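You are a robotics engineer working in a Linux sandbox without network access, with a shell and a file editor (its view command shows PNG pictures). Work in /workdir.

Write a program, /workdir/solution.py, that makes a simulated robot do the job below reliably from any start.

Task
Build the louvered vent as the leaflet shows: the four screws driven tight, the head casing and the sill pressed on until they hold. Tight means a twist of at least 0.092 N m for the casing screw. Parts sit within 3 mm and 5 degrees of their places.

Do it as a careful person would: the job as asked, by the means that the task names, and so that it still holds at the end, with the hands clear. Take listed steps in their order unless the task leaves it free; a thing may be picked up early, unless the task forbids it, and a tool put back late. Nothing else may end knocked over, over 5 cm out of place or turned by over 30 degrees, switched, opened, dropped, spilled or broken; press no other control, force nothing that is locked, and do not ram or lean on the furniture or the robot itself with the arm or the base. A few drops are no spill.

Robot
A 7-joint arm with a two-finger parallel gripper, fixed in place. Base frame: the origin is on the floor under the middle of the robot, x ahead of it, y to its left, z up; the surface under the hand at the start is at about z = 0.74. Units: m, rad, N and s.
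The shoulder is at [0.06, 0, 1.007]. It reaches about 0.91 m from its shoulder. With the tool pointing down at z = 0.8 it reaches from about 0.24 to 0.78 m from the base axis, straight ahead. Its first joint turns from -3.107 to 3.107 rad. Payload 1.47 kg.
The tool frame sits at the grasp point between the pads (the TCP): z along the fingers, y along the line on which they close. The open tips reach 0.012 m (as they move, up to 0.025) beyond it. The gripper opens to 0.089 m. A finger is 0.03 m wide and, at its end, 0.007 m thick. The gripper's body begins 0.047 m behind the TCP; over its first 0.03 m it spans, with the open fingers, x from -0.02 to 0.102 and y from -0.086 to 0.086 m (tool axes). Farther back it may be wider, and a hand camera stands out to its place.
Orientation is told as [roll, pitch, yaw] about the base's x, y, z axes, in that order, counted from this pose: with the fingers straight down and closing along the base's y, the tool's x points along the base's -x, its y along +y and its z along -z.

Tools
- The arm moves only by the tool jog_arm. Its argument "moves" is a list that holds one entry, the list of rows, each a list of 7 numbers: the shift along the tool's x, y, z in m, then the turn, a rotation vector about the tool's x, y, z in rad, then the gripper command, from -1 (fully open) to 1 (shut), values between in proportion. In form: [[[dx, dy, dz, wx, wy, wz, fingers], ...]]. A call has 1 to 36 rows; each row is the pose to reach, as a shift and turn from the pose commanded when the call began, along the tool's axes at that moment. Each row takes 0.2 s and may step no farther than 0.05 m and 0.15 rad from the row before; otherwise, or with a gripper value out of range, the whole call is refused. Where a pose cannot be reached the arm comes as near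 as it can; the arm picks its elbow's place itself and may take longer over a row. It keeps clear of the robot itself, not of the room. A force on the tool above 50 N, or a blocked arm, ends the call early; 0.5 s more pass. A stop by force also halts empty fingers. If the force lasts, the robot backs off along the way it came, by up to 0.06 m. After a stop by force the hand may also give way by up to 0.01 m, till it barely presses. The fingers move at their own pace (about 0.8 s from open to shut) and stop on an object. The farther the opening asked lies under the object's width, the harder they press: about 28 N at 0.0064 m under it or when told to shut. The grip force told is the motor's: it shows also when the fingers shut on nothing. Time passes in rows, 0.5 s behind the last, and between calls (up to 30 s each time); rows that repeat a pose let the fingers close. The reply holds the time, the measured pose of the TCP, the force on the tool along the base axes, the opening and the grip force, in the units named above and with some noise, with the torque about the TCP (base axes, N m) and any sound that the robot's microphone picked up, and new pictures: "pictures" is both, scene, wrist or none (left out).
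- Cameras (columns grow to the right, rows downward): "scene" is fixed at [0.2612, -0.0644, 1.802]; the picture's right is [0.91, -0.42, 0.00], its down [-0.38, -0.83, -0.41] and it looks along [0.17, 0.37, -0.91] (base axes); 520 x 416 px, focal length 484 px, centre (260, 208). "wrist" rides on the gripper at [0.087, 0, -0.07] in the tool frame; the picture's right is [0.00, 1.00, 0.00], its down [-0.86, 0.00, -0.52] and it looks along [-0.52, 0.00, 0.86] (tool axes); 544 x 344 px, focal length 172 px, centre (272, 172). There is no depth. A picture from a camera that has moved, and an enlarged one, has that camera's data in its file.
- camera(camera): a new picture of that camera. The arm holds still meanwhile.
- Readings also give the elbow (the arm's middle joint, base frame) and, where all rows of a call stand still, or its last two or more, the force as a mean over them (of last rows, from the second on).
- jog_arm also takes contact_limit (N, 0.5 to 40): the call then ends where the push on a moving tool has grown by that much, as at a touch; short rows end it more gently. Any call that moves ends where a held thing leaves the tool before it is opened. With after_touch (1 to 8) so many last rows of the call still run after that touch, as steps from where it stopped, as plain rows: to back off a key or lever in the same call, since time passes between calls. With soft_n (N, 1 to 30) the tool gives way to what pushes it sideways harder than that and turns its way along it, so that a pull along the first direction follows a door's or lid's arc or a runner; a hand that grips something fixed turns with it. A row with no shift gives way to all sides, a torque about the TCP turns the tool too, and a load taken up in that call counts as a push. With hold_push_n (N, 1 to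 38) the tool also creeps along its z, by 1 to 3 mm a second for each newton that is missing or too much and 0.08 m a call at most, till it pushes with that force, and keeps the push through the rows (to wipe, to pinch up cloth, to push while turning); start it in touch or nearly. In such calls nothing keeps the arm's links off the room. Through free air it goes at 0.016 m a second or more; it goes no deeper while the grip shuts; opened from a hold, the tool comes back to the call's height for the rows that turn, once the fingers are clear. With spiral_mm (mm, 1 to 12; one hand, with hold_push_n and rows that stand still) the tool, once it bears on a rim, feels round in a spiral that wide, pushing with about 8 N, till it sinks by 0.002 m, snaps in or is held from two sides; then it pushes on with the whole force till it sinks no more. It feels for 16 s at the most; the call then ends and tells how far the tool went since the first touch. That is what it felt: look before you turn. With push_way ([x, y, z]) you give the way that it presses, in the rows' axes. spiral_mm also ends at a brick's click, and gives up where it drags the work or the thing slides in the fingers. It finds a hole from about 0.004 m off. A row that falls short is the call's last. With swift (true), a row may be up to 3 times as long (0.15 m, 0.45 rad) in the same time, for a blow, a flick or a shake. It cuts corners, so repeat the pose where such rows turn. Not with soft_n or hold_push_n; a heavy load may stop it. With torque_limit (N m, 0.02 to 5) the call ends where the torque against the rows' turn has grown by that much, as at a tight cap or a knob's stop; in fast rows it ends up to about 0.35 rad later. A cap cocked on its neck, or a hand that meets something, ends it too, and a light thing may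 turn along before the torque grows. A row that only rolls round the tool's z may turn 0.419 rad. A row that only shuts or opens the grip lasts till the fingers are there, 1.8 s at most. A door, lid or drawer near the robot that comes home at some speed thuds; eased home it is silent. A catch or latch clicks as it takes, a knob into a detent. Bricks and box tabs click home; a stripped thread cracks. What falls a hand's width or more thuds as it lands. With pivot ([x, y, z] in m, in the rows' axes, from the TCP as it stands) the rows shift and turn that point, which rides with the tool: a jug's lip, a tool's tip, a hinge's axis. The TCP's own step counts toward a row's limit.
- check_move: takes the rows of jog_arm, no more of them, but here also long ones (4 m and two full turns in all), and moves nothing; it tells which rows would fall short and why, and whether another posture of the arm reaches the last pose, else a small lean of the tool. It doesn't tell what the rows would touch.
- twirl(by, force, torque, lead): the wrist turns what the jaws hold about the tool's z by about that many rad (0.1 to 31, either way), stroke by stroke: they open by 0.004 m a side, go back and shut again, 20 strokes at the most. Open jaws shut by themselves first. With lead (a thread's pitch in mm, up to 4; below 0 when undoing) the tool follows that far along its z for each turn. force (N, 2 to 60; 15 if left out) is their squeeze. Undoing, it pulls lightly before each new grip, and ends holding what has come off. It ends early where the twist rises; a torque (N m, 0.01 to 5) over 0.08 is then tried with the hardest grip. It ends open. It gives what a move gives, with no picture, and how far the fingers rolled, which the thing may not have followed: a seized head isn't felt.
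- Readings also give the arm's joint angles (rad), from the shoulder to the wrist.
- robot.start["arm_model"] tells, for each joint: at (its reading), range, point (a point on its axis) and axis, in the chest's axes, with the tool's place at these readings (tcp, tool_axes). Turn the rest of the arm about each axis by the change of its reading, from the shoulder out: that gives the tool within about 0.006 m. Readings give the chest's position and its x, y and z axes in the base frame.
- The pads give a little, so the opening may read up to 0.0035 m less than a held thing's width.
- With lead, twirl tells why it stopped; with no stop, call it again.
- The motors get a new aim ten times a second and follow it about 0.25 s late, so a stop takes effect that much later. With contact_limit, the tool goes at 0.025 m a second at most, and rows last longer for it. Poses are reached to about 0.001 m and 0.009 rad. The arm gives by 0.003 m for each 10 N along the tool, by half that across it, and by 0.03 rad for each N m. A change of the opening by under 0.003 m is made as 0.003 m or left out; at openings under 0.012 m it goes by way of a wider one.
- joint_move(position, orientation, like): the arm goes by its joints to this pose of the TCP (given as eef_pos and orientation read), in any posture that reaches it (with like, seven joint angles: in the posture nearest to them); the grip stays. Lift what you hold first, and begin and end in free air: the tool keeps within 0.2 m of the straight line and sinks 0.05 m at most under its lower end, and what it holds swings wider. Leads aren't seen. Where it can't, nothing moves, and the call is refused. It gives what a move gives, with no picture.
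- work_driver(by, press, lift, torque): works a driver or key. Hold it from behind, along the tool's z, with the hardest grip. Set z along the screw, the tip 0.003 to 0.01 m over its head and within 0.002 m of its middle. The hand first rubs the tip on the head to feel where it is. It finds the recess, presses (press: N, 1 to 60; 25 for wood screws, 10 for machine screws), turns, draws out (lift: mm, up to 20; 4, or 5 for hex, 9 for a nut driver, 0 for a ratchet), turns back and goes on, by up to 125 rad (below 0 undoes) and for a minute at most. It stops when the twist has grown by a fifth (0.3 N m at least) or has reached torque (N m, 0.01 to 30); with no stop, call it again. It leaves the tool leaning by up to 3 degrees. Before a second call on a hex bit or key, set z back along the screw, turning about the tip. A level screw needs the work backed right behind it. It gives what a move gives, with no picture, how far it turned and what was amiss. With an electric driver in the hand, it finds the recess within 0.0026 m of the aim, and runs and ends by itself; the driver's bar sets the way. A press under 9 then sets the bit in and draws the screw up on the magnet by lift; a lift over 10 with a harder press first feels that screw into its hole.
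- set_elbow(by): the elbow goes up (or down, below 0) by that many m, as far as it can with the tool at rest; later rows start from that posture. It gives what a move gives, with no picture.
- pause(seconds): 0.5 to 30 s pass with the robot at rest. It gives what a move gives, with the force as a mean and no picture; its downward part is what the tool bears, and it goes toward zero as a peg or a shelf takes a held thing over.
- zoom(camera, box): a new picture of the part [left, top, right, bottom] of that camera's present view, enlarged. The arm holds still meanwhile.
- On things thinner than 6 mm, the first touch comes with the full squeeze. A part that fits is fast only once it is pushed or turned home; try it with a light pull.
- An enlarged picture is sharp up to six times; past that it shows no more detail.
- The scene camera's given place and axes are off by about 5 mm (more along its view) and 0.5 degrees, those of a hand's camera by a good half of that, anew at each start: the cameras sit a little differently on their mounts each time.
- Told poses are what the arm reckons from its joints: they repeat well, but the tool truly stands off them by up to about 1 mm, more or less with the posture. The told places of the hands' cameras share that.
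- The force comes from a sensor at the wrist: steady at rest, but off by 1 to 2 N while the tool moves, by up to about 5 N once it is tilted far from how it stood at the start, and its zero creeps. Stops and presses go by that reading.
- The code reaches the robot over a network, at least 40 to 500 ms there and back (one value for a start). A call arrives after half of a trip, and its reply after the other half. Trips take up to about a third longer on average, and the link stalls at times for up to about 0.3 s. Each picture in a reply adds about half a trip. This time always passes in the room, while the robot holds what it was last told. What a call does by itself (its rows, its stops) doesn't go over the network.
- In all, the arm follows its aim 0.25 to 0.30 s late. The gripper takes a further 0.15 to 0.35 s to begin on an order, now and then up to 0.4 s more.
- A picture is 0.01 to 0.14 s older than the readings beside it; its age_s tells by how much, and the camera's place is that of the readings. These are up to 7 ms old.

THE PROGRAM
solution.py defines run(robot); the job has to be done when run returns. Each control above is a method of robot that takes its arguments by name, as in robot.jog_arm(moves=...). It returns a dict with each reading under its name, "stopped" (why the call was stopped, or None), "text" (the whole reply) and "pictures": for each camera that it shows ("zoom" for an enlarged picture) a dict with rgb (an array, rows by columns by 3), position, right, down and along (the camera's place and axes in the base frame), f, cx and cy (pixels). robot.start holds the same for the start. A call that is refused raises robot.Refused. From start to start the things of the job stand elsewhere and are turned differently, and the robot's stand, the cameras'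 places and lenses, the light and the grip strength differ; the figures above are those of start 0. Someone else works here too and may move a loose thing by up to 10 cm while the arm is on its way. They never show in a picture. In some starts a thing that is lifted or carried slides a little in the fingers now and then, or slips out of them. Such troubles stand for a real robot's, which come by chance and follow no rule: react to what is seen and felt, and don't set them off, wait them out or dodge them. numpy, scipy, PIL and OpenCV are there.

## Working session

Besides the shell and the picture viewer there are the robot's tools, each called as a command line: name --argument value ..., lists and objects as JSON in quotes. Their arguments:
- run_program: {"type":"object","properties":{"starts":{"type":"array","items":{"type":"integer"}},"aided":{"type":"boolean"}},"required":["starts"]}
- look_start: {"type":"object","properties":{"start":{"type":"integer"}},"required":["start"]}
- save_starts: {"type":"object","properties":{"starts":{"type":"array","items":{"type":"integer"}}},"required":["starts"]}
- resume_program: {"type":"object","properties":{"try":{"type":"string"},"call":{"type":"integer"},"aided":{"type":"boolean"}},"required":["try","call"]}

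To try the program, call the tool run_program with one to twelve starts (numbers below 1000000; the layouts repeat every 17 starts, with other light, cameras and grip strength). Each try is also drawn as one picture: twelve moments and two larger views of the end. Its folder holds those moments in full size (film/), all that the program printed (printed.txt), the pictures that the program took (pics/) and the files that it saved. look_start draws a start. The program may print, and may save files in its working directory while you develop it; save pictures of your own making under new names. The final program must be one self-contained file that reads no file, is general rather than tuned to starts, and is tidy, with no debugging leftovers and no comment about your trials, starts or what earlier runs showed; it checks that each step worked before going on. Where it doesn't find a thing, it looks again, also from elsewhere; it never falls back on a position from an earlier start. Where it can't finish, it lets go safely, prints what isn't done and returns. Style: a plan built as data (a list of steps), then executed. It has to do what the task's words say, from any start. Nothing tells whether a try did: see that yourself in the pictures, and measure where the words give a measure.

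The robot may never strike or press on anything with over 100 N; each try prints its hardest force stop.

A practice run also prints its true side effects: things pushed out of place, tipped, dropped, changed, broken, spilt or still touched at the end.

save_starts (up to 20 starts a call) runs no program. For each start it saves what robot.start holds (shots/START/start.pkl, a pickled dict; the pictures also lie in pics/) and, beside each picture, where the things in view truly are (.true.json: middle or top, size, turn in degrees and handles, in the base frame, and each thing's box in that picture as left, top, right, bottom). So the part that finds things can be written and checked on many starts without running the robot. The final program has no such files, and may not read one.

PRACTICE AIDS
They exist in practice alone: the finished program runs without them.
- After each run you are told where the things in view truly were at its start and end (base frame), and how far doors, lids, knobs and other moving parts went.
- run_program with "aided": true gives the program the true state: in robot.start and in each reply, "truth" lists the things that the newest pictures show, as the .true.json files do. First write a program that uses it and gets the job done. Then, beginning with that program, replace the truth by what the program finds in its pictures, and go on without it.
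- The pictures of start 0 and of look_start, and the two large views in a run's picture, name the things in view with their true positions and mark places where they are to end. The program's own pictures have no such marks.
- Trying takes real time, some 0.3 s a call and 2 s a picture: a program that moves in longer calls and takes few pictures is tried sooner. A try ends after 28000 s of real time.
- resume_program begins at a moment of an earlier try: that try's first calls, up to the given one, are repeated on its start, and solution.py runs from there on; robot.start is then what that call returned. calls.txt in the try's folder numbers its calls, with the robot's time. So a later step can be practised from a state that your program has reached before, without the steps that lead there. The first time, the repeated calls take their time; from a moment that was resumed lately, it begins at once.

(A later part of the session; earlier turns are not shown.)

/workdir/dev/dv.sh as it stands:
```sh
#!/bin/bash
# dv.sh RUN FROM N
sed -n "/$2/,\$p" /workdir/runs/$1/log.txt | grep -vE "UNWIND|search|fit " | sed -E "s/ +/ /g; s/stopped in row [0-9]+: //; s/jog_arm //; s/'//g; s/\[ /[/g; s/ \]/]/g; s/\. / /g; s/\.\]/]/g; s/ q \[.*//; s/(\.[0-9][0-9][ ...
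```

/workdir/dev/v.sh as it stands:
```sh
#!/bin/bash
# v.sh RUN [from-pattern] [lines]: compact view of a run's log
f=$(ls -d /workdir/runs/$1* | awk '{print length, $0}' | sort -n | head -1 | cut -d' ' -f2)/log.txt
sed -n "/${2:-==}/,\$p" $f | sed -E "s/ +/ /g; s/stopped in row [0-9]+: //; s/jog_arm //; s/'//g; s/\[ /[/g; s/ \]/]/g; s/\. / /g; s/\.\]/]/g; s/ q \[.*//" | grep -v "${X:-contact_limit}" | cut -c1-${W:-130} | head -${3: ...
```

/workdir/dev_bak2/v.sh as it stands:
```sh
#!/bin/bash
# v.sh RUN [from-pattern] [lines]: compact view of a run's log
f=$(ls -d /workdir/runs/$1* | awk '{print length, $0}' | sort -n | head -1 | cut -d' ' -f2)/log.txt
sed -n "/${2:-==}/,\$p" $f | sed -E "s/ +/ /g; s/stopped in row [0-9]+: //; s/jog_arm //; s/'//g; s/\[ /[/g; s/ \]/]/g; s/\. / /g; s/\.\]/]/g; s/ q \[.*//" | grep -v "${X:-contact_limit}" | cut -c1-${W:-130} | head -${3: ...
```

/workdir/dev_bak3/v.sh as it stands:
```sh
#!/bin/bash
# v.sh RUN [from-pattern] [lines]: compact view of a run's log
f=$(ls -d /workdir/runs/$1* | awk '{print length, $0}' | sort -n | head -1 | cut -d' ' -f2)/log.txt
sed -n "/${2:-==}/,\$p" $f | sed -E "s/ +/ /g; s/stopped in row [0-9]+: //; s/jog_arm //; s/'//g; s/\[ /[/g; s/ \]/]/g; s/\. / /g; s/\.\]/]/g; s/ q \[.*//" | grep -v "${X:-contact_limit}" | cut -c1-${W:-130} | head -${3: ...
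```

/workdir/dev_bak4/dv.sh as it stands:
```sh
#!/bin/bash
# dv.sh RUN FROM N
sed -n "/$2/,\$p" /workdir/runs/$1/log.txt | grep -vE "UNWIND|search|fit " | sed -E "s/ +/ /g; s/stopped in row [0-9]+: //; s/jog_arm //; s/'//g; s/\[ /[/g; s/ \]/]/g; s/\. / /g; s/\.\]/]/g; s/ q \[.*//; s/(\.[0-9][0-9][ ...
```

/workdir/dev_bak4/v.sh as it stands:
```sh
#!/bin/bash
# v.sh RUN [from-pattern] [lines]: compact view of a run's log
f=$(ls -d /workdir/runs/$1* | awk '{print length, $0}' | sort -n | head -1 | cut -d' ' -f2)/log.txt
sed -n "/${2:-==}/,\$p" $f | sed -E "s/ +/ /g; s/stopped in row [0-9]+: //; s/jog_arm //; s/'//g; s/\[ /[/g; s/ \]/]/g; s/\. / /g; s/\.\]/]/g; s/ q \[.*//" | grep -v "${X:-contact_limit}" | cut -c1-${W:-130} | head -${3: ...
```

run_program --starts '[51,52,53,54,55,56,57,58,59,60,61,62]'

```text
start 51: the program ran to its end; ended at 1121 s after 655 calls; force stops 0; side effects: none; picture: runs/066_start51/film.png
truly, at the start (base frame, m): louver slat middle [0.126, 0.55, 0.774], turned 45.0 degrees; louver slat middle [0.146, 0.57, 0.774], turned 45.0 degrees; louver slat middle [0.165, 0.59, 0.774], turned 45.0 degrees; louver slat middle [0.185, 0.61, 0.774], turned 45.0 degrees; louver slat middle [0.205, 0.629, 0.774], turned 45.0 degrees; louver slat middle [0.225, 0.649, 0.774], turned 45.0 degrees; louver slat middle [0.245, 0.669, 0.774], turned 45.0 degrees; louver slat middle [0.264, 0.689, 0.774], turned 45.0 degrees; louver slat middle [0.284, 0.709, 0.774], turned 45.0 degrees; side casing middle [0.297, 0.304, 0.746], turned -45.0 degrees; side casing middle [0.331, 0.399, 0.746], turned 135.0 degrees; head casing middle [0.563, 0.205, 0.755], turned -46.0 degrees; dark sill middle [0.608, 0.111, 0.753],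 turned 138.0 degrees; casing screw middle [0.435, 0.152, 0.743], turned -135.0 degrees; electric cross screwdriver middle [0.749, 0.338, 0.899], turned -26.0 degrees; vent frame middle [0.463, 0.463, 0.769], turned -45.0 degrees
truly, at the end (base frame, m): louver slat middle [0.385, 0.543, 0.767], turned -45.0 degrees; louver slat middle [0.543, 0.385, 0.767], turned -45.0 degrees; louver slat middle [0.523, 0.404, 0.767], turned -45.0 degrees; louver slat middle [0.503, 0.424, 0.767], turned -45.0 degrees; louver slat middle [0.484, 0.444, 0.767], turned -45.0 degrees; louver slat middle [0.463, 0.463, 0.767], turned -45.0 degrees; louver slat middle [0.444, 0.483, 0.767], turned -45.0 degrees; louver slat middle [0.424, 0.503, 0.767], turned -45.0 degrees; louver slat middle [0.404, 0.523, 0.767], turned -45.0 degrees; side casing middle [0.411, 0.411, 0.796], turned -45.0 degrees; side casing middle [0.516, 0.516, 0.796], turned -45.0 degrees; head casing middle [0.581, 0.347, 0.805], turned -45.0 degrees; dark sill middle [0.353, 0.574, 0.804], turned 135.0 degrees; vent frame middle [0.464, 0.463, 0.769], turned -45.0 degrees; electric cross screwdriver middle [0.749, 0.338, 0.899], turned -26.0 degrees; vent leaflet middle [0.569, 0.7, 0.873], turned -46.0 degrees
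truly, parts that move: way bar (green end pushed in: it drives in; red: o slides from -5 (shut) to 5 (open) mm: 5 at the start, 5 to 5 on the way, 5 at the end; electric cross screwdriver shaft turns from 0 (shut) to 360 (open) degrees: 0 at the start, -7878.7 to 0 on the way, -7878.6 at the end
[257] near side casing: the side casing slipped out of the fingers
[417] stand screw 4: the screw is no longer seen where it was
[467] drive screw 1: the driver is no longer seen where it was
[537] drive screw 3: the screw is not tight
[655] The vent is built.

start 52: the program ran to its end; ended at 1070 s after 610 calls; force stops 0; side effects: none; picture: runs/066_start52/film.png
truly, at the start (base frame, m): louver slat middle [0.055, 0.55, 0.774], turned 45.0 degrees; louver slat middle [0.075, 0.57, 0.774], turned 45.0 degrees; louver slat middle [0.095, 0.59, 0.774], turned 45.0 degrees; louver slat middle [0.115, 0.61, 0.774], turned 45.0 degrees; louver slat middle [0.134, 0.629, 0.774], turned 45.0 degrees; louver slat middle [0.154, 0.649, 0.774], turned 45.0 degrees; louver slat middle [0.174, 0.669, 0.774], turned 45.0 degrees; louver slat middle [0.194, 0.689, 0.774], turned 45.0 degrees; louver slat middle [0.214, 0.709, 0.774], turned 45.0 degrees; side casing middle [0.229, 0.303, 0.746], turned -43.0 degrees; side casing middle [0.344, 0.324, 0.746], turned 136.0 degrees; head casing middle [0.478, 0.186, 0.755], turned -44.0 degrees; dark sill middle [0.77, 0.156, 0.753], turned -14.0 degrees; casing screw middle [0.351, 0.155, 0.743], turned -99.0 degrees; electric cross screwdriver middle [0.613, 0.307, 0.899], turned -24.0 degrees; vent frame middle [0.392, 0.463, 0.769], turned -45.0 degrees
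truly, at the end (base frame, m): louver slat middle [0.314, 0.544, 0.767], turned -45.0 degrees; louver slat middle [0.472, 0.385, 0.767], turned -45.0 degrees; louver slat middle [0.452, 0.404, 0.767], turned -45.0 degrees; louver slat middle [0.432, 0.424, 0.767], turned -45.0 degrees; louver slat middle [0.413, 0.445, 0.767], turned -45.0 degrees; louver slat middle [0.393, 0.464, 0.767], turned -45.0 degrees; louver slat middle [0.373, 0.484, 0.767], turned -45.0 degrees; louver slat middle [0.353, 0.504, 0.767], turned -45.0 degrees; louver slat middle [0.333, 0.523, 0.767], turned -45.0 degrees; side casing middle [0.34, 0.412, 0.796], turned 135.0 degrees; side casing middle [0.445, 0.516, 0.796], turned -45.0 degrees; head casing middle [0.51, 0.347, 0.805], turned -45.0 degrees; dark sill middle [0.282, 0.574, 0.804], turned -45.0 degrees; vent frame middle [0.393, 0.464, 0.769], turned -45.0 degrees; electric cross screwdriver middle [0.612, 0.305, 0.899], turned -24.0 degrees; way bar (green end pushed in: it drives in; red: o middle [0.611, 0.301, 0.848], slid to 0.005 (shut -0.005, open 0.005)
truly, parts that move: way bar (green end pushed in: it drives in; red: o slides from -5 (shut) to 5 (open) mm: 5 at the start, 5 to 5 on the way, 5 at the end; electric cross screwdriver shaft turns from 0 (shut) to 360 (open) degrees: -0.2 at the start, -7494.5 to -0.2 on the way, -7494.5 at the end
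[324] stand screw 2: the screw is no longer seen where it was
[610] The vent is built.

start 53: the program ran to its end; ended at 1140 s after 627 calls; force stops 0; side effects: none; picture: runs/066_start53/film.png
truly, at the start (base frame, m): louver slat middle [0.197, 0.479, 0.774], turned 45.0 degrees; louver slat middle [0.216, 0.499, 0.774], turned 45.0 degrees; louver slat middle [0.236, 0.519, 0.774], turned 45.0 degrees; louver slat middle [0.256, 0.539, 0.774], turned 45.0 degrees; louver slat middle [0.276, 0.559, 0.774], turned 45.0 degrees; louver slat middle [0.296, 0.578, 0.774], turned 45.0 degrees; louver slat middle [0.315, 0.598, 0.774], turned 45.0 degrees; louver slat middle [0.335, 0.618, 0.774], turned 45.0 degrees; louver slat middle [0.355, 0.638, 0.774], turned 45.0 degrees; side casing middle [0.376, 0.235, 0.746], turned -45.0 degrees; side casing middle [0.365, 0.328, 0.746], turned -49.0 degrees; head casing middle [0.704, 0.172, 0.755], turned -45.0 degrees; dark sill middle [0.744, 0.078, 0.753], turned -50.0 degrees
truly, at the end (base frame, m): louver slat middle [0.455, 0.472, 0.767], turned -45.0 degrees; louver slat middle [0.613, 0.314, 0.767], turned -45.0 degrees; louver slat middle [0.594, 0.334, 0.767], turned -45.0 degrees; louver slat middle [0.574, 0.354, 0.767], turned -45.0 degrees; louver slat middle [0.554, 0.373, 0.767], turned -45.0 degrees; louver slat middle [0.534, 0.393, 0.767], turned -45.0 degrees; louver slat middle [0.514, 0.413, 0.767], turned -45.0 degrees; louver slat middle [0.494, 0.433, 0.767], turned -45.0 degrees; louver slat middle [0.475, 0.453, 0.767], turned -45.0 degrees; side casing middle [0.587, 0.445, 0.796], turned 135.0 degrees; side casing middle [0.482, 0.341, 0.796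], turned 135.0 degrees; head casing middle [0.651, 0.276, 0.805], turned -45.0 degrees; dark sill middle [0.424, 0.503, 0.804], turned -45.0 degrees; vent frame middle [0.534, 0.393, 0.769], turned -45.0 degrees; vent leaflet middle [0.633, 0.612, 0.873], turned -43.0 degrees; electric cross screwdriver middle [0.852, 0.285, 0.899], turned -19.0 degrees
truly, parts that move: way bar (green end pushed in: it drives in; red: o slides from -5 (shut) to 5 (open) mm: 5 at the start, 5 to 5 on the way, 5 at the end; electric cross screwdriver shaft turns from 0 (shut) to 360 (open) degrees: -13.4 at the start, -5617.8 to -13.4 on the way, -5617.8 at the end
[627] The vent is built.

start 54: the program ran to its end; ended at 1112 s after 617 calls; force stops 0; side effects: none; picture: runs/066_start54/film.png
truly, at the start (base frame, m): louver slat middle [0.197, 0.409, 0.774], turned 45.0 degrees; louver slat middle [0.216, 0.428, 0.774], turned 45.0 degrees; louver slat middle [0.236, 0.448, 0.774], turned 45.0 degrees; louver slat middle [0.256, 0.468, 0.774], turned 45.0 degrees; louver slat middle [0.276, 0.488, 0.774], turned 45.0 degrees; louver slat middle [0.296, 0.508, 0.774], turned 45.0 degrees; louver slat middle [0.315, 0.527, 0.774], turned 45.0 degrees; louver slat middle [0.335, 0.547, 0.774], turned 45.0 degrees; louver slat middle [0.355, 0.567, 0.774], turned 45.0 degrees; side casing middle [0.298, 0.242, 0.746], turned -41.0 degrees; side casing middle [0.408, 0.248, 0.746], turned -44.0 degrees; head casing middle [0.598, 0.069, 0.755], turned -34.0 degrees; dark sill middle [0.7, 0.01, 0.753], turned -43.0 degrees; vent frame middle [0.534, 0.322, 0.769], turned -45.0 degrees
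truly, at the end (base frame, m): louver slat middle [0.455, 0.402, 0.767], turned -45.0 degrees; louver slat middle [0.613, 0.243, 0.767], turned -45.0 degrees; louver slat middle [0.593, 0.263, 0.767], turned -45.0 degrees; louver slat middle [0.573, 0.282, 0.767], turned -45.0 degrees; louver slat middle [0.553, 0.302, 0.767], turned -45.0 degrees; louver slat middle [0.534, 0.322, 0.767], turned -45.0 degrees; louver slat middle [0.514, 0.342, 0.767], turned -45.0 degrees; louver slat middle [0.494, 0.362, 0.767], turned -45.0 degrees; louver slat middle [0.474, 0.382, 0.767], turned -45.0 degrees; side casing middle [0.587, 0.375, 0.796], turned 135.0 degrees; side casing middle [0.482, 0.27, 0.796], turned -45.0 degrees; head casing middle [0.651, 0.205, 0.805], turned -45.0 degrees; dark sill middle [0.424, 0.433, 0.804], turned -45.0 degrees; vent frame middle [0.534, 0.322, 0.769], turned -45.0 degrees; electric cross screwdriver middle [0.794, 0.176, 0.899], turned -49.0 degrees; vent leaflet middle [0.654, 0.519, 0.873], turned -50.0 degrees
truly, parts that move: way bar (green end pushed in: it drives in; red: o slides from -5 (shut) to 5 (open) mm: 5 at the start, 5 to 5 on the way, 5 at the end; electric cross screwdriver shaft turns from 0 (shut) to 360 (open) degrees: -12.7 at the start, -7615.5 to -12.7 on the way, -7615.5 at the end
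[405] stand screw 4: the fingers missed the screw
[617] The vent is built.

start 55: the program ran to its end; ended at 1322 s after 608 calls; force stops 0; side effects: none; picture: runs/066_start55/film.png
truly, at the start (base frame, m): louver slat middle [0.126, 0.409, 0.774], turned 45.0 degrees; louver slat middle [0.146, 0.428, 0.774], turned 45.0 degrees; louver slat middle [0.166, 0.448, 0.774], turned 45.0 degrees; louver slat middle [0.185, 0.468, 0.774], turned 45.0 degrees; louver slat middle [0.205, 0.488, 0.774], turned 45.0 degrees; louver slat middle [0.225, 0.508, 0.774], turned 45.0 degrees; louver slat middle [0.245, 0.527, 0.774], turned 45.0 degrees; louver slat middle [0.265, 0.547, 0.774], turned 45.0 degrees; louver slat middle [0.284, 0.567, 0.774], turned 45.0 degrees; side casing middle [0.31, 0.173, 0.746], turned -39.0 degrees; side casing middle [0.379, 0.218, 0.746], turned -45.0 degrees; head casing middle [0.54, 0.049, 0.755], turned 116.0 degrees; dark sill middle [0.633, -0.005, 0.753], turned -37.0 degrees; electric cross screwdriver middle [0.676, 0.179, 0.899], turned -44.0 degrees; vent frame middle [0.463, 0.322, 0.769], turned -45.0 degrees; way bar (green end pushed in: it drives in; red: o middle [0.673, 0.176, 0.848], slid to 0.005 (shut -0.005, open 0.005)
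truly, at the end (base frame, m): louver slat middle [0.385, 0.401, 0.767], turned 135.0 degrees; louver slat middle [0.543, 0.243, 0.767], turned -45.0 degrees; louver slat middle [0.524, 0.263, 0.767], turned -45.0 degrees; louver slat middle [0.503, 0.282, 0.767], turned -45.0 degrees; louver slat middle [0.483, 0.302, 0.767], turned -45.0 degrees; louver slat middle [0.464, 0.322, 0.767], turned -45.0 degrees; louver slat middle [0.444, 0.342, 0.767], turned -45.0 degrees; louver slat middle [0.424, 0.362, 0.767], turned -45.0 degrees; louver slat middle [0.405, 0.382, 0.767], turned -45.0 degrees; side casing middle [0.412, 0.269, 0.796], turned -45.0 degrees; side casing middle [0.516, 0.374, 0.796], turned 135.0 degrees; head casing middle [0.581, 0.205, 0.805], turned -45.0 degrees; dark sill middle [0.354, 0.432, 0.804], turned -45.0 degrees; vent frame middle [0.464, 0.322, 0.769], turned -45.0 degrees; electric cross screwdriver middle [0.675, 0.178, 0.899], turned -44.0 degrees; way bar (green end pushed in: it drives in; red: o middle [0.672, 0.175, 0.848], slid to 0.005 (shut -0.005, open 0.005)
truly, parts that move: way bar (green end pushed in: it drives in; red: o slides from -5 (shut) to 5 (open) mm: 5 at the start, 5 to 5 on the way, 5 at the end; electric cross screwdriver shaft turns from 0 (shut) to 360 (open) degrees: 0.2 at the start, -7517.3 to 0.2 on the way, -7517.3 at the end
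[608] The vent is built.

start 56: the program ran to its end; ended at 1119 s after 602 calls; force stops 0; side effects: none; picture: runs/066_start56/film.png
truly, at the start (base frame, m): louver slat middle [0.161, 0.444, 0.774], turned 45.0 degrees; louver slat middle [0.181, 0.464, 0.774], turned 45.0 degrees; louver slat middle [0.201, 0.484, 0.774], turned 45.0 degrees; louver slat middle [0.221, 0.503, 0.774], turned 45.0 degrees; louver slat middle [0.24, 0.523, 0.774], turned 45.0 degrees; louver slat middle [0.26, 0.543, 0.774], turned 45.0 degrees; louver slat middle [0.28, 0.563, 0.774], turned 45.0 degrees; louver slat middle [0.3, 0.583, 0.774], turned 45.0 degrees; louver slat middle [0.32, 0.602, 0.774], turned 45.0 degrees; side casing middle [0.328, 0.215, 0.746], turned -47.0 degrees; side casing middle [0.345, 0.295, 0.746], turned -48.0 degrees; head casing middle [0.591, 0.105, 0.755], turned -45.0 degrees; dark sill middle [0.695, 0.054, 0.753], turned -45.0 degrees; casing screw middle [0.683, -0.151, 0.743], turned 60.0 degrees
truly, at the end (base frame, m): louver slat middle [0.419, 0.437, 0.767], turned -45.0 degrees; louver slat middle [0.578, 0.279, 0.767], turned -45.0 degrees; louver slat middle [0.558, 0.299, 0.767], turned -45.0 degrees; louver slat middle [0.538, 0.318, 0.767], turned -45.0 degrees; louver slat middle [0.518, 0.338, 0.767], turned -45.0 degrees; louver slat middle [0.498, 0.358, 0.767], turned -45.0 degrees; louver slat middle [0.478, 0.378, 0.767], turned -45.0 degrees; louver slat middle [0.459, 0.398, 0.767], turned -45.0 degrees; louver slat middle [0.439, 0.417, 0.767], turned -45.0 degrees; side casing middle [0.446, 0.306, 0.796], turned -45.0 degrees; side casing middle [0.551, 0.41, 0.796], turned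 135.0 degrees; head casing middle [0.615, 0.241, 0.805], turned -45.0 degrees; dark sill middle [0.388, 0.468, 0.804], turned -45.0 degrees; vent frame middle [0.499, 0.358, 0.769], turned -45.0 degrees; vent leaflet middle [0.619, 0.549, 0.873], turned -41.0 degrees; electric cross screwdriver middle [0.781, 0.247, 0.899], turned -47.0 degrees
truly, parts that move: way bar (green end pushed in: it drives in; red: o slides from -5 (shut) to 5 (open) mm: 5 at the start, 5 to 5 on the way, 5 at the end
[602] The vent is built.

start 57: the program ran to its end; ended at 1063 s after 600 calls; force stops 0; side effects: none; picture: runs/066_start57/film.png
truly, at the start (base frame, m): louver slat middle [0.091, 0.515, 0.774], turned 45.0 degrees; louver slat middle [0.11, 0.535, 0.774], turned 45.0 degrees; louver slat middle [0.13, 0.554, 0.774], turned 45.0 degrees; louver slat middle [0.15, 0.574, 0.774], turned 45.0 degrees; louver slat middle [0.17, 0.594, 0.774], turned 45.0 degrees; louver slat middle [0.19, 0.614, 0.774], turned 45.0 degrees; louver slat middle [0.209, 0.634, 0.774], turned 45.0 degrees; louver slat middle [0.229, 0.653, 0.774], turned 45.0 degrees; louver slat middle [0.249, 0.673, 0.774], turned 45.0 degrees; side casing middle [0.197, 0.334, 0.746], turned -47.0 degrees; side casing middle [0.365, 0.277, 0.746], turned -50.0 degrees; head casing middle [0.54, 0.151, 0.755], turned -43.0 degrees; dark sill middle [0.56, 0.09, 0.753], turned -46.0 degrees
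truly, at the end (base frame, m): louver slat middle [0.349, 0.507, 0.767], turned -45.0 degrees; louver slat middle [0.508, 0.349, 0.767], turned -45.0 degrees; louver slat middle [0.488, 0.369, 0.767], turned -45.0 degrees; louver slat middle [0.468, 0.388, 0.767], turned -45.0 degrees; louver slat middle [0.448, 0.408, 0.767], turned -45.0 degrees; louver slat middle [0.429, 0.428, 0.767], turned -45.0 degrees; louver slat middle [0.408, 0.448, 0.767], turned -45.0 degrees; louver slat middle [0.389, 0.468, 0.767], turned -45.0 degrees; louver slat middle [0.369, 0.487, 0.767], turned -45.0 degrees; side casing middle [0.481, 0.48, 0.796], turned 135.0 degrees; side casing middle [0.376, 0.376, 0.796], turned 135.0 degrees; head casing middle [0.545, 0.311, 0.805], turned -45.0 degrees; dark sill middle [0.318, 0.538, 0.804], turned -45.0 degrees; vent frame middle [0.429, 0.428, 0.769], turned -45.0 degrees; electric cross screwdriver middle [0.709, 0.297, 0.899], turned -23.0 degrees; vent leaflet middle [0.576, 0.615, 0.873], turned -35.0 degrees
truly, parts that move: way bar (green end pushed in: it drives in; red: o slides from -5 (shut) to 5 (open) mm: 5 at the start, 5 to 5 on the way, 5 at the end; electric cross screwdriver shaft turns from 0 (shut) to 360 (open) degrees: 0.4 at the start, -7589.9 to 0.4 on the way, -7589.9 at the end
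[245] near side casing: the side casing is no longer seen where it was
[600] The vent is built.

start 58: the program ran to its end; ended at 1054 s after 578 calls; force stops 0; side effects: none; picture: runs/066_start58/film.png
truly, at the start (base frame, m): louver slat middle [0.126, 0.409, 0.774], turned 45.0 degrees; louver slat middle [0.146, 0.428, 0.774], turned 45.0 degrees; louver slat middle [0.166, 0.448, 0.774], turned 45.0 degrees; louver slat middle [0.185, 0.468, 0.774], turned 45.0 degrees; louver slat middle [0.205, 0.488, 0.774], turned 45.0 degrees; louver slat middle [0.225, 0.508, 0.774], turned 45.0 degrees; louver slat middle [0.245, 0.527, 0.774], turned 45.0 degrees; louver slat middle [0.265, 0.547, 0.774], turned 45.0 degrees; louver slat middle [0.284, 0.567, 0.774], turned 45.0 degrees; side casing middle [0.306, 0.164, 0.746], turned -45.0 degrees; side casing middle [0.34, 0.254, 0.746], turned -48.0 degrees; head casing middle [0.555, 0.053, 0.755], turned -45.0 degrees; dark sill middle [0.654, 0.06, 0.753], turned -47.0 degrees
truly, at the end (base frame, m): louver slat middle [0.384, 0.401, 0.767], turned 135.0 degrees; louver slat middle [0.542, 0.243, 0.767], turned -45.0 degrees; louver slat middle [0.523, 0.263, 0.767], turned -45.0 degrees; louver slat middle [0.503, 0.283, 0.767], turned -45.0 degrees; louver slat middle [0.483, 0.302, 0.767], turned -45.0 degrees; louver slat middle [0.464, 0.323, 0.767], turned -45.0 degrees; louver slat middle [0.443, 0.342, 0.767], turned -45.0 degrees; louver slat middle [0.423, 0.362, 0.767], turned -45.0 degrees; louver slat middle [0.404, 0.382, 0.767], turned -45.0 degrees; side casing middle [0.411, 0.27, 0.796], turned 135.0 degrees; side casing middle [0.516, 0.374,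 0.796], turned 135.0 degrees; head casing middle [0.58, 0.205, 0.805], turned -45.0 degrees; dark sill middle [0.353, 0.433, 0.804], turned -45.0 degrees; vent frame middle [0.463, 0.322, 0.769], turned -45.0 degrees; electric cross screwdriver middle [0.77, 0.228, 0.899], turned -34.0 degrees; way bar (green end pushed in: it drives in; red: o middle [0.769, 0.224, 0.848], slid to 0.005 (shut -0.005, open 0.005)
truly, parts that move: way bar (green end pushed in: it drives in; red: o slides from -5 (shut) to 5 (open) mm: 5 at the start, 5 to 5 on the way, 5 at the end; electric cross screwdriver shaft turns from 0 (shut) to 360 (open) degrees: -0 at the start, -7551.1 to -0 on the way, -7551.1 at the end
[578] The vent is built.

start 59: the program ran to its end; ended at 1054 s after 583 calls; force stops 0; side effects: none; picture: runs/066_start59/film.png
truly, at the start (base frame, m): louver slat middle [0.428, 0.45, 0.774], turned 0.0 degrees; louver slat middle [0.456, 0.45, 0.774], turned 0.0 degrees; louver slat middle [0.484, 0.45, 0.774], turned 0.0 degrees; louver slat middle [0.512, 0.45, 0.774], turned 0.0 degrees; louver slat middle [0.54, 0.45, 0.774], turned 0.0 degrees; louver slat middle [0.568, 0.45, 0.774], turned 0.0 degrees; louver slat middle [0.596, 0.45, 0.774], turned 0.0 degrees; louver slat middle [0.624, 0.45, 0.774], turned 0.0 degrees; louver slat middle [0.652, 0.45, 0.774], turned 0.0 degrees; side casing middle [0.366, 0.27, 0.746], turned 92.0 degrees; side casing middle [0.45, 0.17, 0.746], turned -99.0 degrees; head casing middle [0.515, -0.089, 0.755], turned -100.0 degrees; dark sill middle [0.381, -0.256, 0.753], turned 11.0 degrees; casing screw middle [0.461, -0.223, 0.743], turned 162.0 degrees; casing screw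 middle [0.411, -0.003, 0.743], turned 147.0 degrees; cross screwdriver middle [0.724, -0.239, 0.841], turned -117.0 degrees
truly, at the end (base frame, m): louver slat middle [0.606, 0.263, 0.767], turned -90.0 degrees; louver slat middle [0.605, 0.039, 0.767], turned -90.0 degrees; louver slat middle [0.606, 0.067, 0.767], turned -90.0 degrees; louver slat middle [0.605, 0.095, 0.767], turned -90.0 degrees; louver slat middle [0.606, 0.123, 0.767], turned -90.0 degrees; louver slat middle [0.606, 0.151, 0.767], turned -90.0 degrees; louver slat middle [0.606, 0.179, 0.767], turned -90.0 degrees; louver slat middle [0.606, 0.207, 0.767], turned -90.0 degrees; louver slat middle [0.605, 0.235, 0.767], turned -90.0 degrees; side casing middle [0.531, 0.151, 0.796], turned -90.0 degrees; side casing middle [0.68, 0.15, 0.796], turned 90.0 degrees; head casing middle [0.606, -0.015, 0.805], turned -90.0 degrees; dark sill middle [0.605, 0.307, 0.804], turned 90.0 degrees; vent frame middle [0.605, 0.151, 0.769], turned -90.0 degrees; electric cross screwdriver middle [0.76, -0.162, 0.899], turned -123.0 degrees; vent leaflet middle [0.885, 0.19, 0.873], turned -83.0 degrees
truly, parts that move: way bar (green end pushed in: it drives in; red: o slides from -5 (shut) to 5 (open) mm: 5 at the start, 5 to 5 on the way, 5 at the end
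[315] stand screw 2: the screw is no longer seen where it was
[583] The vent is built.

start 60: the program ran to its end; ended at 1205 s after 601 calls; force stops 0; side effects: none; picture: runs/066_start60/film.png
truly, at the start (base frame, m): louver slat middle [0.378, 0.15, 0.774], turned 0.0 degrees; louver slat middle [0.406, 0.15, 0.774], turned 0.0 degrees; louver slat middle [0.434, 0.15, 0.774], turned 0.0 degrees; louver slat middle [0.462, 0.15, 0.774], turned 0.0 degrees; louver slat middle [0.49, 0.15, 0.774], turned 0.0 degrees; louver slat middle [0.518, 0.15, 0.774], turned 0.0 degrees; louver slat middle [0.546, 0.15, 0.774], turned 0.0 degrees; louver slat middle [0.574, 0.15, 0.774], turned 0.0 degrees; louver slat middle [0.602, 0.15, 0.774], turned 0.0 degrees; side casing middle [0.346, -0.115, 0.746], turned -91.0 degrees; side casing middle [0.409, -0.129, 0.746], turned -87.0 degrees; head casing middle [0.43, -0.404, 0.755], turned -90.0 degrees; dark sill middle [0.402, -0.501, 0.753], turned 92.0 degrees; casing screw middle [0.521, -0.606, 0.743], turned -66.0 degrees; casing screw middle [0.348, -0.312, 0.743], turned -171.0 degrees; casing screw middle [0.396, -0.338, 0.743], turned -70.0 degrees
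truly, at the end (base frame, m): louver slat middle [0.555, -0.037, 0.767], turned 90.0 degrees; louver slat middle [0.556, -0.261, 0.767], turned 90.0 degrees; louver slat middle [0.556, -0.233, 0.767], turned -90.0 degrees; louver slat middle [0.555, -0.205, 0.767], turned -90.0 degrees; louver slat middle [0.556, -0.177, 0.767], turned -90.0 degrees; louver slat middle [0.556, -0.149, 0.767], turned -90.0 degrees; louver slat middle [0.556, -0.121, 0.767], turned -90.0 degrees; louver slat middle [0.555, -0.093, 0.767], turned -90.0 degrees; louver slat middle [0.555, -0.065, 0.767], turned -90.0 degrees; side casing middle [0.481, -0.15, 0.796], turned 90.0 degrees; side casing middle [0.63, -0.15, 0.796], turned -90.0 degrees; head casing middle [0.556, -0.315, 0.805], turned -90.0 degrees; dark sill middle [0.556, 0.006, 0.804], turned 90.0 degrees; vent frame middle [0.556, -0.15, 0.769], turned -90.0 degrees; vent leaflet middle [0.76, -0.1, 0.873], turned -92.0 degrees; electric cross screwdriver middle [0.618, -0.42, 0.899], turned -88.0 degrees
truly, parts that move: way bar (green end pushed in: it drives in; red: o slides from -5 (shut) to 5 (open) mm: 5 at the start, 5 to 5 on the way, 5 at the end; electric cross screwdriver shaft turns from 0 (shut) to 360 (open) degrees: 0.6 at the start, -7560.2 to 0.6 on the way, -7560.1 at the end
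solution.py:657: RuntimeWarning: divide by zero encountered in divide
  weight = np.clip(2 * (bright - flat[window]) / (bright - dark) - 0.5, 0, 1) * (apart < 1.4 * radius)
solution.py:657: RuntimeWarning: invalid value encountered in divide
  weight = np.clip(2 * (bright - flat[window]) / (bright - dark) - 0.5, 0, 1) * (apart < 1.4 * radius)
[395] stand screw 4: the fingers missed the screw
[413] stand screw 4: the screw slipped out of the fingers
[601] The vent is built.

start 61: the program ran to its end; ended at 1126 s after 670 calls; force stops 0; side effects: none; picture: runs/066_start61/film.png
truly, at the start (base frame, m): louver slat middle [0.126, 0.479, 0.774], turned 45.0 degrees; louver slat middle [0.146, 0.499, 0.774], turned 45.0 degrees; louver slat middle [0.166, 0.519, 0.774], turned 45.0 degrees; louver slat middle [0.185, 0.539, 0.774], turned 45.0 degrees; louver slat middle [0.205, 0.559, 0.774], turned 45.0 degrees; louver slat middle [0.225, 0.578, 0.774], turned 45.0 degrees; louver slat middle [0.245, 0.598, 0.774], turned 45.0 degrees; louver slat middle [0.265, 0.618, 0.774], turned 45.0 degrees; louver slat middle [0.284, 0.638, 0.774], turned 45.0 degrees; side casing middle [0.333, 0.217, 0.746], turned -48.0 degrees; side casing middle [0.36, 0.293, 0.746], turned -39.0 degrees; head casing middle [0.551, 0.13, 0.755], turned -66.0 degrees; dark sill middle [0.629, 0.05, 0.753], turned -49.0 degrees; casing screw middle [0.609, 0.256, 0.743], turned 42.0 degrees; casing screw middle [0.541, -0.053, 0.743], turned -178.0 degrees; electric cross screwdriver middle [0.758, 0.249, 0.899], turned -65.0 degrees
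truly, at the end (base frame, m): louver slat middle [0.385, 0.472, 0.767], turned -45.0 degrees; louver slat middle [0.543, 0.314, 0.767], turned -45.0 degrees; louver slat middle [0.523, 0.333, 0.767], turned -45.0 degrees; louver slat middle [0.503, 0.353, 0.767], turned -45.0 degrees; louver slat middle [0.483, 0.373, 0.767], turned -45.0 degrees; louver slat middle [0.464, 0.393, 0.767], turned -45.0 degrees; louver slat middle [0.444, 0.412, 0.767], turned -45.0 degrees; louver slat middle [0.424, 0.432, 0.767], turned -45.0 degrees; louver slat middle [0.405, 0.452, 0.767], turned -45.0 degrees; side casing middle [0.412, 0.34, 0.796], turned -45.0 degrees; side casing middle [0.516, 0.445, 0.796], turned -45.0 degrees; head casing middle [0.634, 0.224, 0.755], turned 160.0 degrees; dark sill middle [0.354, 0.503, 0.804], turned 135.0 degrees; casing screw middle [0.337, 0.414, 0.793], turned 29.0 degrees; casing screw middle [0.486, 0.266, 0.793], turned 14.0 degrees; casing screw middle [0.591, 0.37, 0.793], turned -107.0 degrees
truly, parts that move: way bar (green end pushed in: it drives in; red: o slides from -5 (shut) to 5 (open) mm: 5 at the start, 5 to 5 on the way, 5 at the end; electric cross screwdriver shaft turns from 0 (shut) to 360 (open) degrees: -0.1 at the start, -7508.3 to -0.1 on the way, -7508.3 at the end
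[605] press the head casing: the head casing did not snap home
[614] press the head casing: the head casing did not snap home
[623] press the head casing: the head casing did not snap home
[632] press the head casing: the head casing did not snap home
[641] press the head casing: the head casing did not snap home
[650] press the head casing: the head casing did not snap home
[659] press the head casing: the head casing did not snap home
[668] press the head casing: the head casing did not snap home
[670] Not done: press the head casing, stand clear

start 62: the program ran to its end; ended at 1314 s after 659 calls; force stops 0; side effects: none; picture: runs/066_start62/film.png
truly, at the start (base frame, m): louver slat middle [0.161, 0.373, 0.774], turned 45.0 degrees; louver slat middle [0.181, 0.393, 0.774], turned 45.0 degrees; louver slat middle [0.201, 0.413, 0.774], turned 45.0 degrees; louver slat middle [0.221, 0.433, 0.774], turned 45.0 degrees; louver slat middle [0.241, 0.452, 0.774], turned 45.0 degrees; louver slat middle [0.26, 0.472, 0.774], turned 45.0 degrees; louver slat middle [0.28, 0.492, 0.774], turned 45.0 degrees; louver slat middle [0.3, 0.512, 0.774], turned 45.0 degrees; louver slat middle [0.32, 0.532, 0.774], turned 45.0 degrees; side casing middle [0.321, 0.152, 0.746], turned -50.0 degrees; side casing middle [0.369, 0.213, 0.746], turned -45.0 degrees; head casing middle [0.598, 0.023, 0.755], turned -43.0 degrees; dark sill middle [0.669, -0.022, 0.753], turned -31.0 degrees; vent frame middle [0.499, 0.286, 0.769], turned -45.0 degrees
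truly, at the end (base frame, m): louver slat middle [0.42, 0.366, 0.767], turned 135.0 degrees; louver slat middle [0.578, 0.207, 0.767], turned 135.0 degrees; louver slat middle [0.558, 0.227, 0.767], turned -45.0 degrees; louver slat middle [0.539, 0.248, 0.767], turned -45.0 degrees; louver slat middle [0.519, 0.267, 0.767], turned -45.0 degrees; louver slat middle [0.499, 0.287, 0.767], turned -45.0 degrees; louver slat middle [0.479, 0.307, 0.767], turned -45.0 degrees; louver slat middle [0.459, 0.326, 0.767], turned -45.0 degrees; louver slat middle [0.44, 0.347, 0.767], turned -45.0 degrees; side casing middle [0.447, 0.234, 0.796], turned -45.0 degrees; side casing middle [0.551, 0.339, 0.796], turned 135.0 degrees; head casing middle [0.616, 0.17, 0.805], turned -45.0 degrees; dark sill middle [0.389, 0.397, 0.804], turned -45.0 degrees; vent frame middle [0.499, 0.287, 0.769], turned -45.0 degrees; vent leaflet middle [0.69, 0.464, 0.873], turned -49.0 degrees; electric cross screwdriver middle [0.799, 0.136, 0.899], turned -30.0 degrees
truly, parts that move: way bar (green end pushed in: it drives in; red: o slides from -5 (shut) to 5 (open) mm: 5 at the start, 5 to 5 on the way, 5 at the end; electric cross screwdriver shaft turns from 0 (shut) to 360 (open) degrees: -0 at the start, -7516.3 to -0 on the way, -7516.2 at the end
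[402] stand screw 4: the fingers missed the screw
[454] stand screw 4: the screw does not come to lie where it can be taken
[659] The vent is built.
```

```bash
cd /workdir/dev; ls /workdir/runs/066_start53; W=100 ./dv.sh 066_start53 "== drive screw 1" 90 | grep -v "feel\|cl: \|FREE" | head -44; X=UNWIND W=140 ./v.sh 066_start61 "== set the head" 32
```

```text
calls.txt
film
film.png
log.pkl
log.txt
pics
printed.txt
solution.py
[450] == drive screw 1 t 842.5
[459] shut driver True 44.5 tool z [78 37 -50]
[466] BIT 0.5724 [-2.4 -0.3 -0] [4.6 1 139.5]
[468] drive [0 0 0] 0.0117
[469] {hp: 8} F [0.8, -0.7, 5.0] M [0.05, 0.05, 0.0] gap 0.0436 z 0.953
[470] {hp: 10} F [0.3, -0.8, 5.5] M [0.06, 0.02, 0.06] gap 0.0436 z 0.9501
[471] {hp: 10} F [0.7, -0.9, 5.8] M [0.01, -0.01, 0.03] gap 0.0436 z 0.9467
[472] {hp: 10} F [-0.3, -2.2, 6.3] M [0.14, 0.05, 0.46] gap 0.0419 z 0.9433
[473] {hp: 10} [heard: click] F [0.7, -1.1, 6.1] M [-0.05, 0.01, 0.38] gap 0.0419 z 0.9432
[487] == drive screw 2 t 906.5
[493] BIT 0.5383 [1.2 1 0] [4.6 1 139.7]
[495] drive [0 0 0] 0.0118
[496] {hp: 8} F [-0.7, -0.2, 3.4] M [0.04, 0.15, 0.01] gap 0.0419 z 0.9525
[497] {hp: 10} F [-1.2, -0.9, 5.6] M [0.0, 0.23, 0.01] gap 0.0419 z 0.9493
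[498] {hp: 10} F [-0.9, -0.6, 5.4] M [-0.02, 0.25, -0.02] gap 0.0419 z 0.9457
[499] {hp: 10} F [-3.0, -2.0, 7.6] M [0.07, 0.37, 0.52] gap 0.0419 z 0.9433
[500] {hp: 10} [heard: click] F [-1.0, -1.3, 6.7] M [-0.1, 0.19, 0.41] gap 0.0419 z 0.9433
[505] == drive screw 3 t 938.0
[511] BIT 0.5439 [-0.2 0.2 -0] [4.6 1 139.4]
[513] drive [0 0 0] 0.0124
[514] {hp: 8} F [-0.7, -0.9, 4.4] M [-0.01, 0.15, 0.02] gap 0.0419 z 0.9518
[515] {hp: 10} F [-1.0, -1.3, 4.9] M [-0.11, 0.2, 0.01] gap 0.0419 z 0.9484
[516] {hp: 10} F [-1.1, -1.4, 4.7] M [-0.08, 0.2, 0.03] gap 0.0419 z 0.9446
[517] {hp: 10} [heard: click] F [-1.4, -2.5, 6.1] M [-0.22, 0.14, 0.6] gap 0.0419 z 0.9434
[525] == drive screw 4 t 969.9
[531] BIT 0.4011 [0.2 0.2 0] [4.6 1 139.2]
[533] BIT 0.2330 [2.6 0.9 0] [4.6 1 139.2]
[535] drive [0 0 0] 0.0125
[536] {hp: 8} F [0.3, -2.1, 3.7] M [-0.13, 0.07, 0.03] gap 0.0419 z 0.9529
[537] {hp: 10} F [0.2, -2.0, 4.9] M [-0.1, 0.14, 0.0] gap 0.0419 z 0.9506
[538] {hp: 10} F [0.0, -2.6, 4.9] M [-0.11, 0.14, 0.04] gap 0.0419 z 0.9476
[539] {hp: 10} F [-0.6, -2.5, 6.7] M [-0.15, 0.24, 0.01] gap 0.0419 z 0.9451
[540] {hp: 10} [heard: click] F [0.0, -2.2, 5.5] M [-0.17, 0.07, 0.51] gap 0.0419 z 0.9434
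[547] == put the driver back t 1003.3
[564] == set the head casing on t 976.7
[567] search cream [(0.62, 249, -124), (0.21, 264, -84)]
[569] search cream [(0.58, 249, -124), (0.18, 147, -65), (0.18, 290, -16)]
[570] fit head casing share 0.93 at [248.1 -123.3 0] d [-0.7 -1.4 0] [0 0 0.6]
[570] fit head casing share 0.32 at [248.9 -123.2 0] d [1.1 0.6 0] [0 0 0.5]
[574] fit head casing share 0.92 at [248 -122.8 0] d [-0.5 -0.3 0] [0 0 -0]
[576] feel short 0.2 tcp [251.1 -114.9 26.4]
[577] shut head casing True 41.6 tool z [-0 0 -100]
[581] {contact_limit: 4} stop: touch [] F [-0.7, -0.3, -1.0] M [0.06, -0.09, 0.02] gap 0.0412 z 0.8319
[581] feel short 15.3 tcp [165 8.7 89.7]
[587] {contact_limit: 3} stop: touch [] F [-1.0, -0.7, -0.7] M [0.13, -0.12, 0.03] gap 0.0412 z 0.8319
[587] feel short 9.3 tcp [165.2 2.2 89.7]
[590] {contact_limit: 4} stop: touch [] F [-0.2, -0.7, -1.4] M [0.15, -0.08, 0.0] gap 0.0412 z 0.8319
[590] feel short 10.0 tcp [164.4 8.5 89.7]
[595] {hold_push_n: 10, spiral_mm: 4} stop: it sank and bears again, or is held from two sides; the commanded pose is now the measured one [
[595] SPIRAL 2.4043753922817768 [3.2 -2.3 2.4]
[597] == press the head casing t 1020.7
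[600] feel short -0.0 tcp [156.2 -0.2 101]
[601] {hold_push_n: 24} stop: [] F [-2.9, -2.0, 5.2] M [0.08, -0.01, 0.03] gap 0.0 z 0.8163
[602] {hold_push_n: 28} stop: [] F [-13.7, -7.3, 28.6] M [-0.11, 0.28, 0.04] gap 0.0 z 0.8162
[603] {hold_push_n: 32} stop: [] F [-14.6, -8.9, 32.0] M [-0.13, 0.29, 0.04] gap 0.0 z 0.8162
[604] {hold_push_n: 36} stop: [] F [-16.4, -9.6, 35.2] M [-0.21, 0.33, 0.04] gap 0.0 z 0.8162
[604] press -0.004025759843425811 36
[605] FOLLOW fell short
[605] PRINT press the head casing: the head casing did not snap home
[609] feel short 0.3 tcp [156 0.7 101.3]
[610] {hold_push_n: 24} stop: [] F [-1.2, -1.0, 3.6] M [0.01, 0.03, 0.02] gap 0.0 z 0.8165
[611] {hold_push_n: 28} stop: [] F [-15.2, -8.8, 29.6] M [-0.18, 0.43, -0.01] gap 0.0 z 0.8164
[612] {hold_push_n: 32} stop: [] F [-16.6, -9.7, 33.0] M [-0.22, 0.5, 0.0] gap 0.0 z 0.8164
[613] {hold_push_n: 36} stop: [] F [-18.5, -10.6, 36.1] M [-0.23, 0.52, 0.0] gap 0.0 z 0.8164
[613] press -0.0037307966726778286 36
[614] FOLLOW fell short
```

```bash
cd /workdir/dev; sed -n '60,135p' p2_parts.py; for r in /workdir/runs/06[16]_* /workdir/runs/058_*; do sed -n '/== set the sill/,$p' $r/log.txt | grep -E "==|feel|SPIRAL|snap" | awk '/== set the sill/{p="S"} /== set the head/{p="H"} /== press/{p=""} /feel short/{if(p!="" && $0 ~ /1[56][0-9]\.[0-9] +-?[0-9]+\.[0-9]* +[789][0-9]\./) printf "%s%s ", p, $4} /SPIRAL/{printf "sp "} /snap/{if(p!="") printf "snap "}'; echo -n "| "; done
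```

```text
        self.length, self.width, self.height = np.array(size) * MM
        self.corners = np.vstack([corners for _, corners in pieces])
        low, high = self.corners.min(0), self.corners.max(0)
        low[2] = min(low[2], 0)
        self.end_for_end = Pose.flat(low[0] + high[0], 0, 0, np.pi)
        self.middle, self.half = (low + high) / 2, (high - low) / 2
        self.box = np.c_[low, high].ravel() / MM
        self.bulk = self.grid(0.025)

    def grid(self, spacing):
        """Points that fill the part's box."""
        ticks = [np.linspace(-half, half, 2 + int(2 * half / spacing)) for half in self.half]
        return self.middle + np.stack(np.meshgrid(*ticks), -1).reshape(-1, 3)


FRAME_HEIGHT = 50 * MM
SCREW_HOLES = np.array([(u, v, 50) for v in (74, -74) for u in (-105, 105)]) * MM
HOLE_SHADE = 0.7 * MM
PEGS = [(u, side * v) for u, v in ((-156, 30), (-50, 74), (50, 74), (156, 45)) for side in (1, -1)]
FRAME_BOXES = [*((u - 3, u + 3, v - 3, v + 3, 50, 58) for u, v in PEGS),
               *((-165, 165, v - 9, v + 9, 0, 50) for v in (-73, 73)),
               *((u - 9, u + 9, -82, 82, 0, 50) for u in (-156, 156)),
               *((-157, 157, v - 8, v + 8, 0, 11) for v in (-89.5, 89.5)),
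               *((u - 8, u + 8, -74, 74, 0, 11) for u in (-173, 173))]
GROOVE_MOUTHS = (23.65 + 28 * (np.arange(9) - 4)) * MM
GROOVE_LENGTH = 62.8 * MM
RACK_SLOTS = 28 * (np.arange(9) - 4) * MM
RACK_BOXES = [(-80, 80, -135, 135, 0, 4), (-80, -67.5, -135, 135, 0, 25), (67.5, 80, -135, 135, 0, 25),
              *((-80, 80, max(y - 10, -135), min(y + 10, 135), 0, 25) for y in range(-126, 127, 28))]
RACK_HEIGHT = 25 * MM
SLAT_FOOT = 5 * MM
PEG_HEIGHT = 8 * MM
KEYSTONE = np.array([(-11, -20.5), (11, -20.5), (16.5, 20.5), (-16.5, 20.5)]) * MM
SCREW_HEAD = Pose((0, 0, 4.5 * MM), turn(Y * 5.5 * DEG))
SCREW_TIP = SCREW_HEAD @ Pose((26.2 * MM, 0, 0))
SCREW_STANDS = 15 * MM
DRIVER_FOOT = 7 * MM
STAND_HEIGHT = 70 * MM
CROSS = [rectangle(-6, 6, -1.2, 1.2), rectangle(-1.2, 1.2, -6, 6)]
HAND_DRIVER_FACES = [("not blue", 197, CROSS, 4)]
BIT_SIDE = np.array([(0, 0.5), (3.8, 3.1), (9, 3.2)]) * MM

FRAME = Part("frame", (330, 164, 50), [("pine", upright(rectangle(-165, 165, -82, 82), 50))], [
    ("pine", 50, [rectangle(-165, 165, -82, -64), rectangle(-165, 165, 64, 82),
                  rectangle(-165, -147, -82, 82), rectangle(147, 165, -82, 82)], 14)])
SLAT = Part("slat", (131, 7, 58), [
    ("slat", np.r_[lengthwise(rectangle(-3.5, 3.5, 7, 51), -65.5, 65.5),
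                   lengthwise(rectangle(-3.5, 3.5, 3, 55), -63.5, 63.5),
                   lengthwise(rectangle(-1.2, 1.2, 0, 58), -62.2, 62.2)])])
SLOTTED = np.r_[SLAT.corners[SLAT.corners[:, 2] > 0.02] + SLAT_FOOT * Z, upright(rectangle(-65.5, 65.5, -3.5, 3.5), 25)]
RACK = Part("rack", (131, 231, 63), [("slat", SLOTTED + y * Y) for y in RACK_SLOTS],
            [("slat", 45, [rectangle(-68, 68, y - 6, y + 6) for y in RACK_SLOTS / MM], 16)])
CASING = Part("side casing", (287, 32, 13),
              [("cream", upright(rectangle(-143.5, 143.5, -16, 16), 0, 13))],
              [("cream", 11, [rectangle(-143.5, 143.5, -16, 16)], 8)],
              [("cream", upright(circle(2.7, x), 13)) for x in (-105, 105)])
SILL = Part("sill", (196, 23, 27),
            [("dark", np.r_[upright(rectangle(-98, 98, -11.5, 11.5), 0, 22.5),
                            upright(rectangle(-98, 98, -7, 7), 27)])],
            [("dark", 18, [rectangle(-98, 98, -12, 12)], 12)])
HEAD = Part("head casing", (196, 41, 30),
            [("cream", np.r_[upright(rectangle(-80, 80, -19.75, 19.75), 0),
                             upright(rectangle(-98, 98, -19.75, 19.75), 16)]),
             ("cream", upright(rectangle(-98, 98, 14.75, 19.75), 16, 26)),
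             ("dark", upright(KEYSTONE, 16, 30))],
            [("cream", 16, [rectangle(-98, -17, -20, 20), rectangle(17, 98, -20, 20)], 8),
             ("dark", 27, [KEYSTONE], 6)])
SCREW = Part("screw", (28.5, 9, 9),
             [("not table", SCREW_HEAD @ np.r_[lengthwise(circle(2.5), -2.9), lengthwise(circle(3.8), -1.3, 2.3)]),
              ("not table", SCREW_HEAD @ np.r_[lengthwise(circle(1.8), 2, 24.5), lengthwise(circle(1), 26.2)])],
             [(material, 3.5, [rectangle(-2.3, 2.3, -4.2, 4.2), rectangle(0, 26, -2, 2)], 4)
              for material in ("thin steel", "not table")])
STANDING_HEAD = Part("screw head", (9, 9, 15), [("not cream", upright(circle(4.4), 10.5, 13.5))])
DRIVER = Part("driver", (42, 42, 220), [("orange", rounded_box(21, 6.5, 112.7, 220))],
              [("not orange", 227, CROSS, 6), ("orange", 227, [rectangle(-18, 18, -18, 18)], 14)])
DRIVER_BOX = (-22, 22, -22, 22, 60, 221)
S8.7 sp H14.8 sp | | S8.9 sp H9.2 | S-0.5 | S8.4 H15.5 H5.9 H11.4 sp | sp H11.7 sp | S8.8 sp H15.0 H8.0 sp | S3.3 H8.2 | S8.7 | S9.4 sp sp | H8.7 sp | | S7.8 H14.9 H7.1 H8.9 sp | S8.6 H14.6 sp | S9.3 sp H15.3 sp | S3.6 H14.9 | S9.1 sp H14.2 sp | S9.1 sp | S10.2 sp H14.4 sp | S8.9 sp H14.9 | S10.1 H3.6 | S9.1 H3.1 | S5.6 sp H9.3 H10.0 sp | S3.6 H9.0 | S2.7 H9.4 sp | sp H14.9 sp | S17.2 S9.1 S10.9 sp H14.7 sp | | sp H15.0 H10.1 sp | S10.3 sp H15.2 H9.0 H10.0 sp | | 
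```

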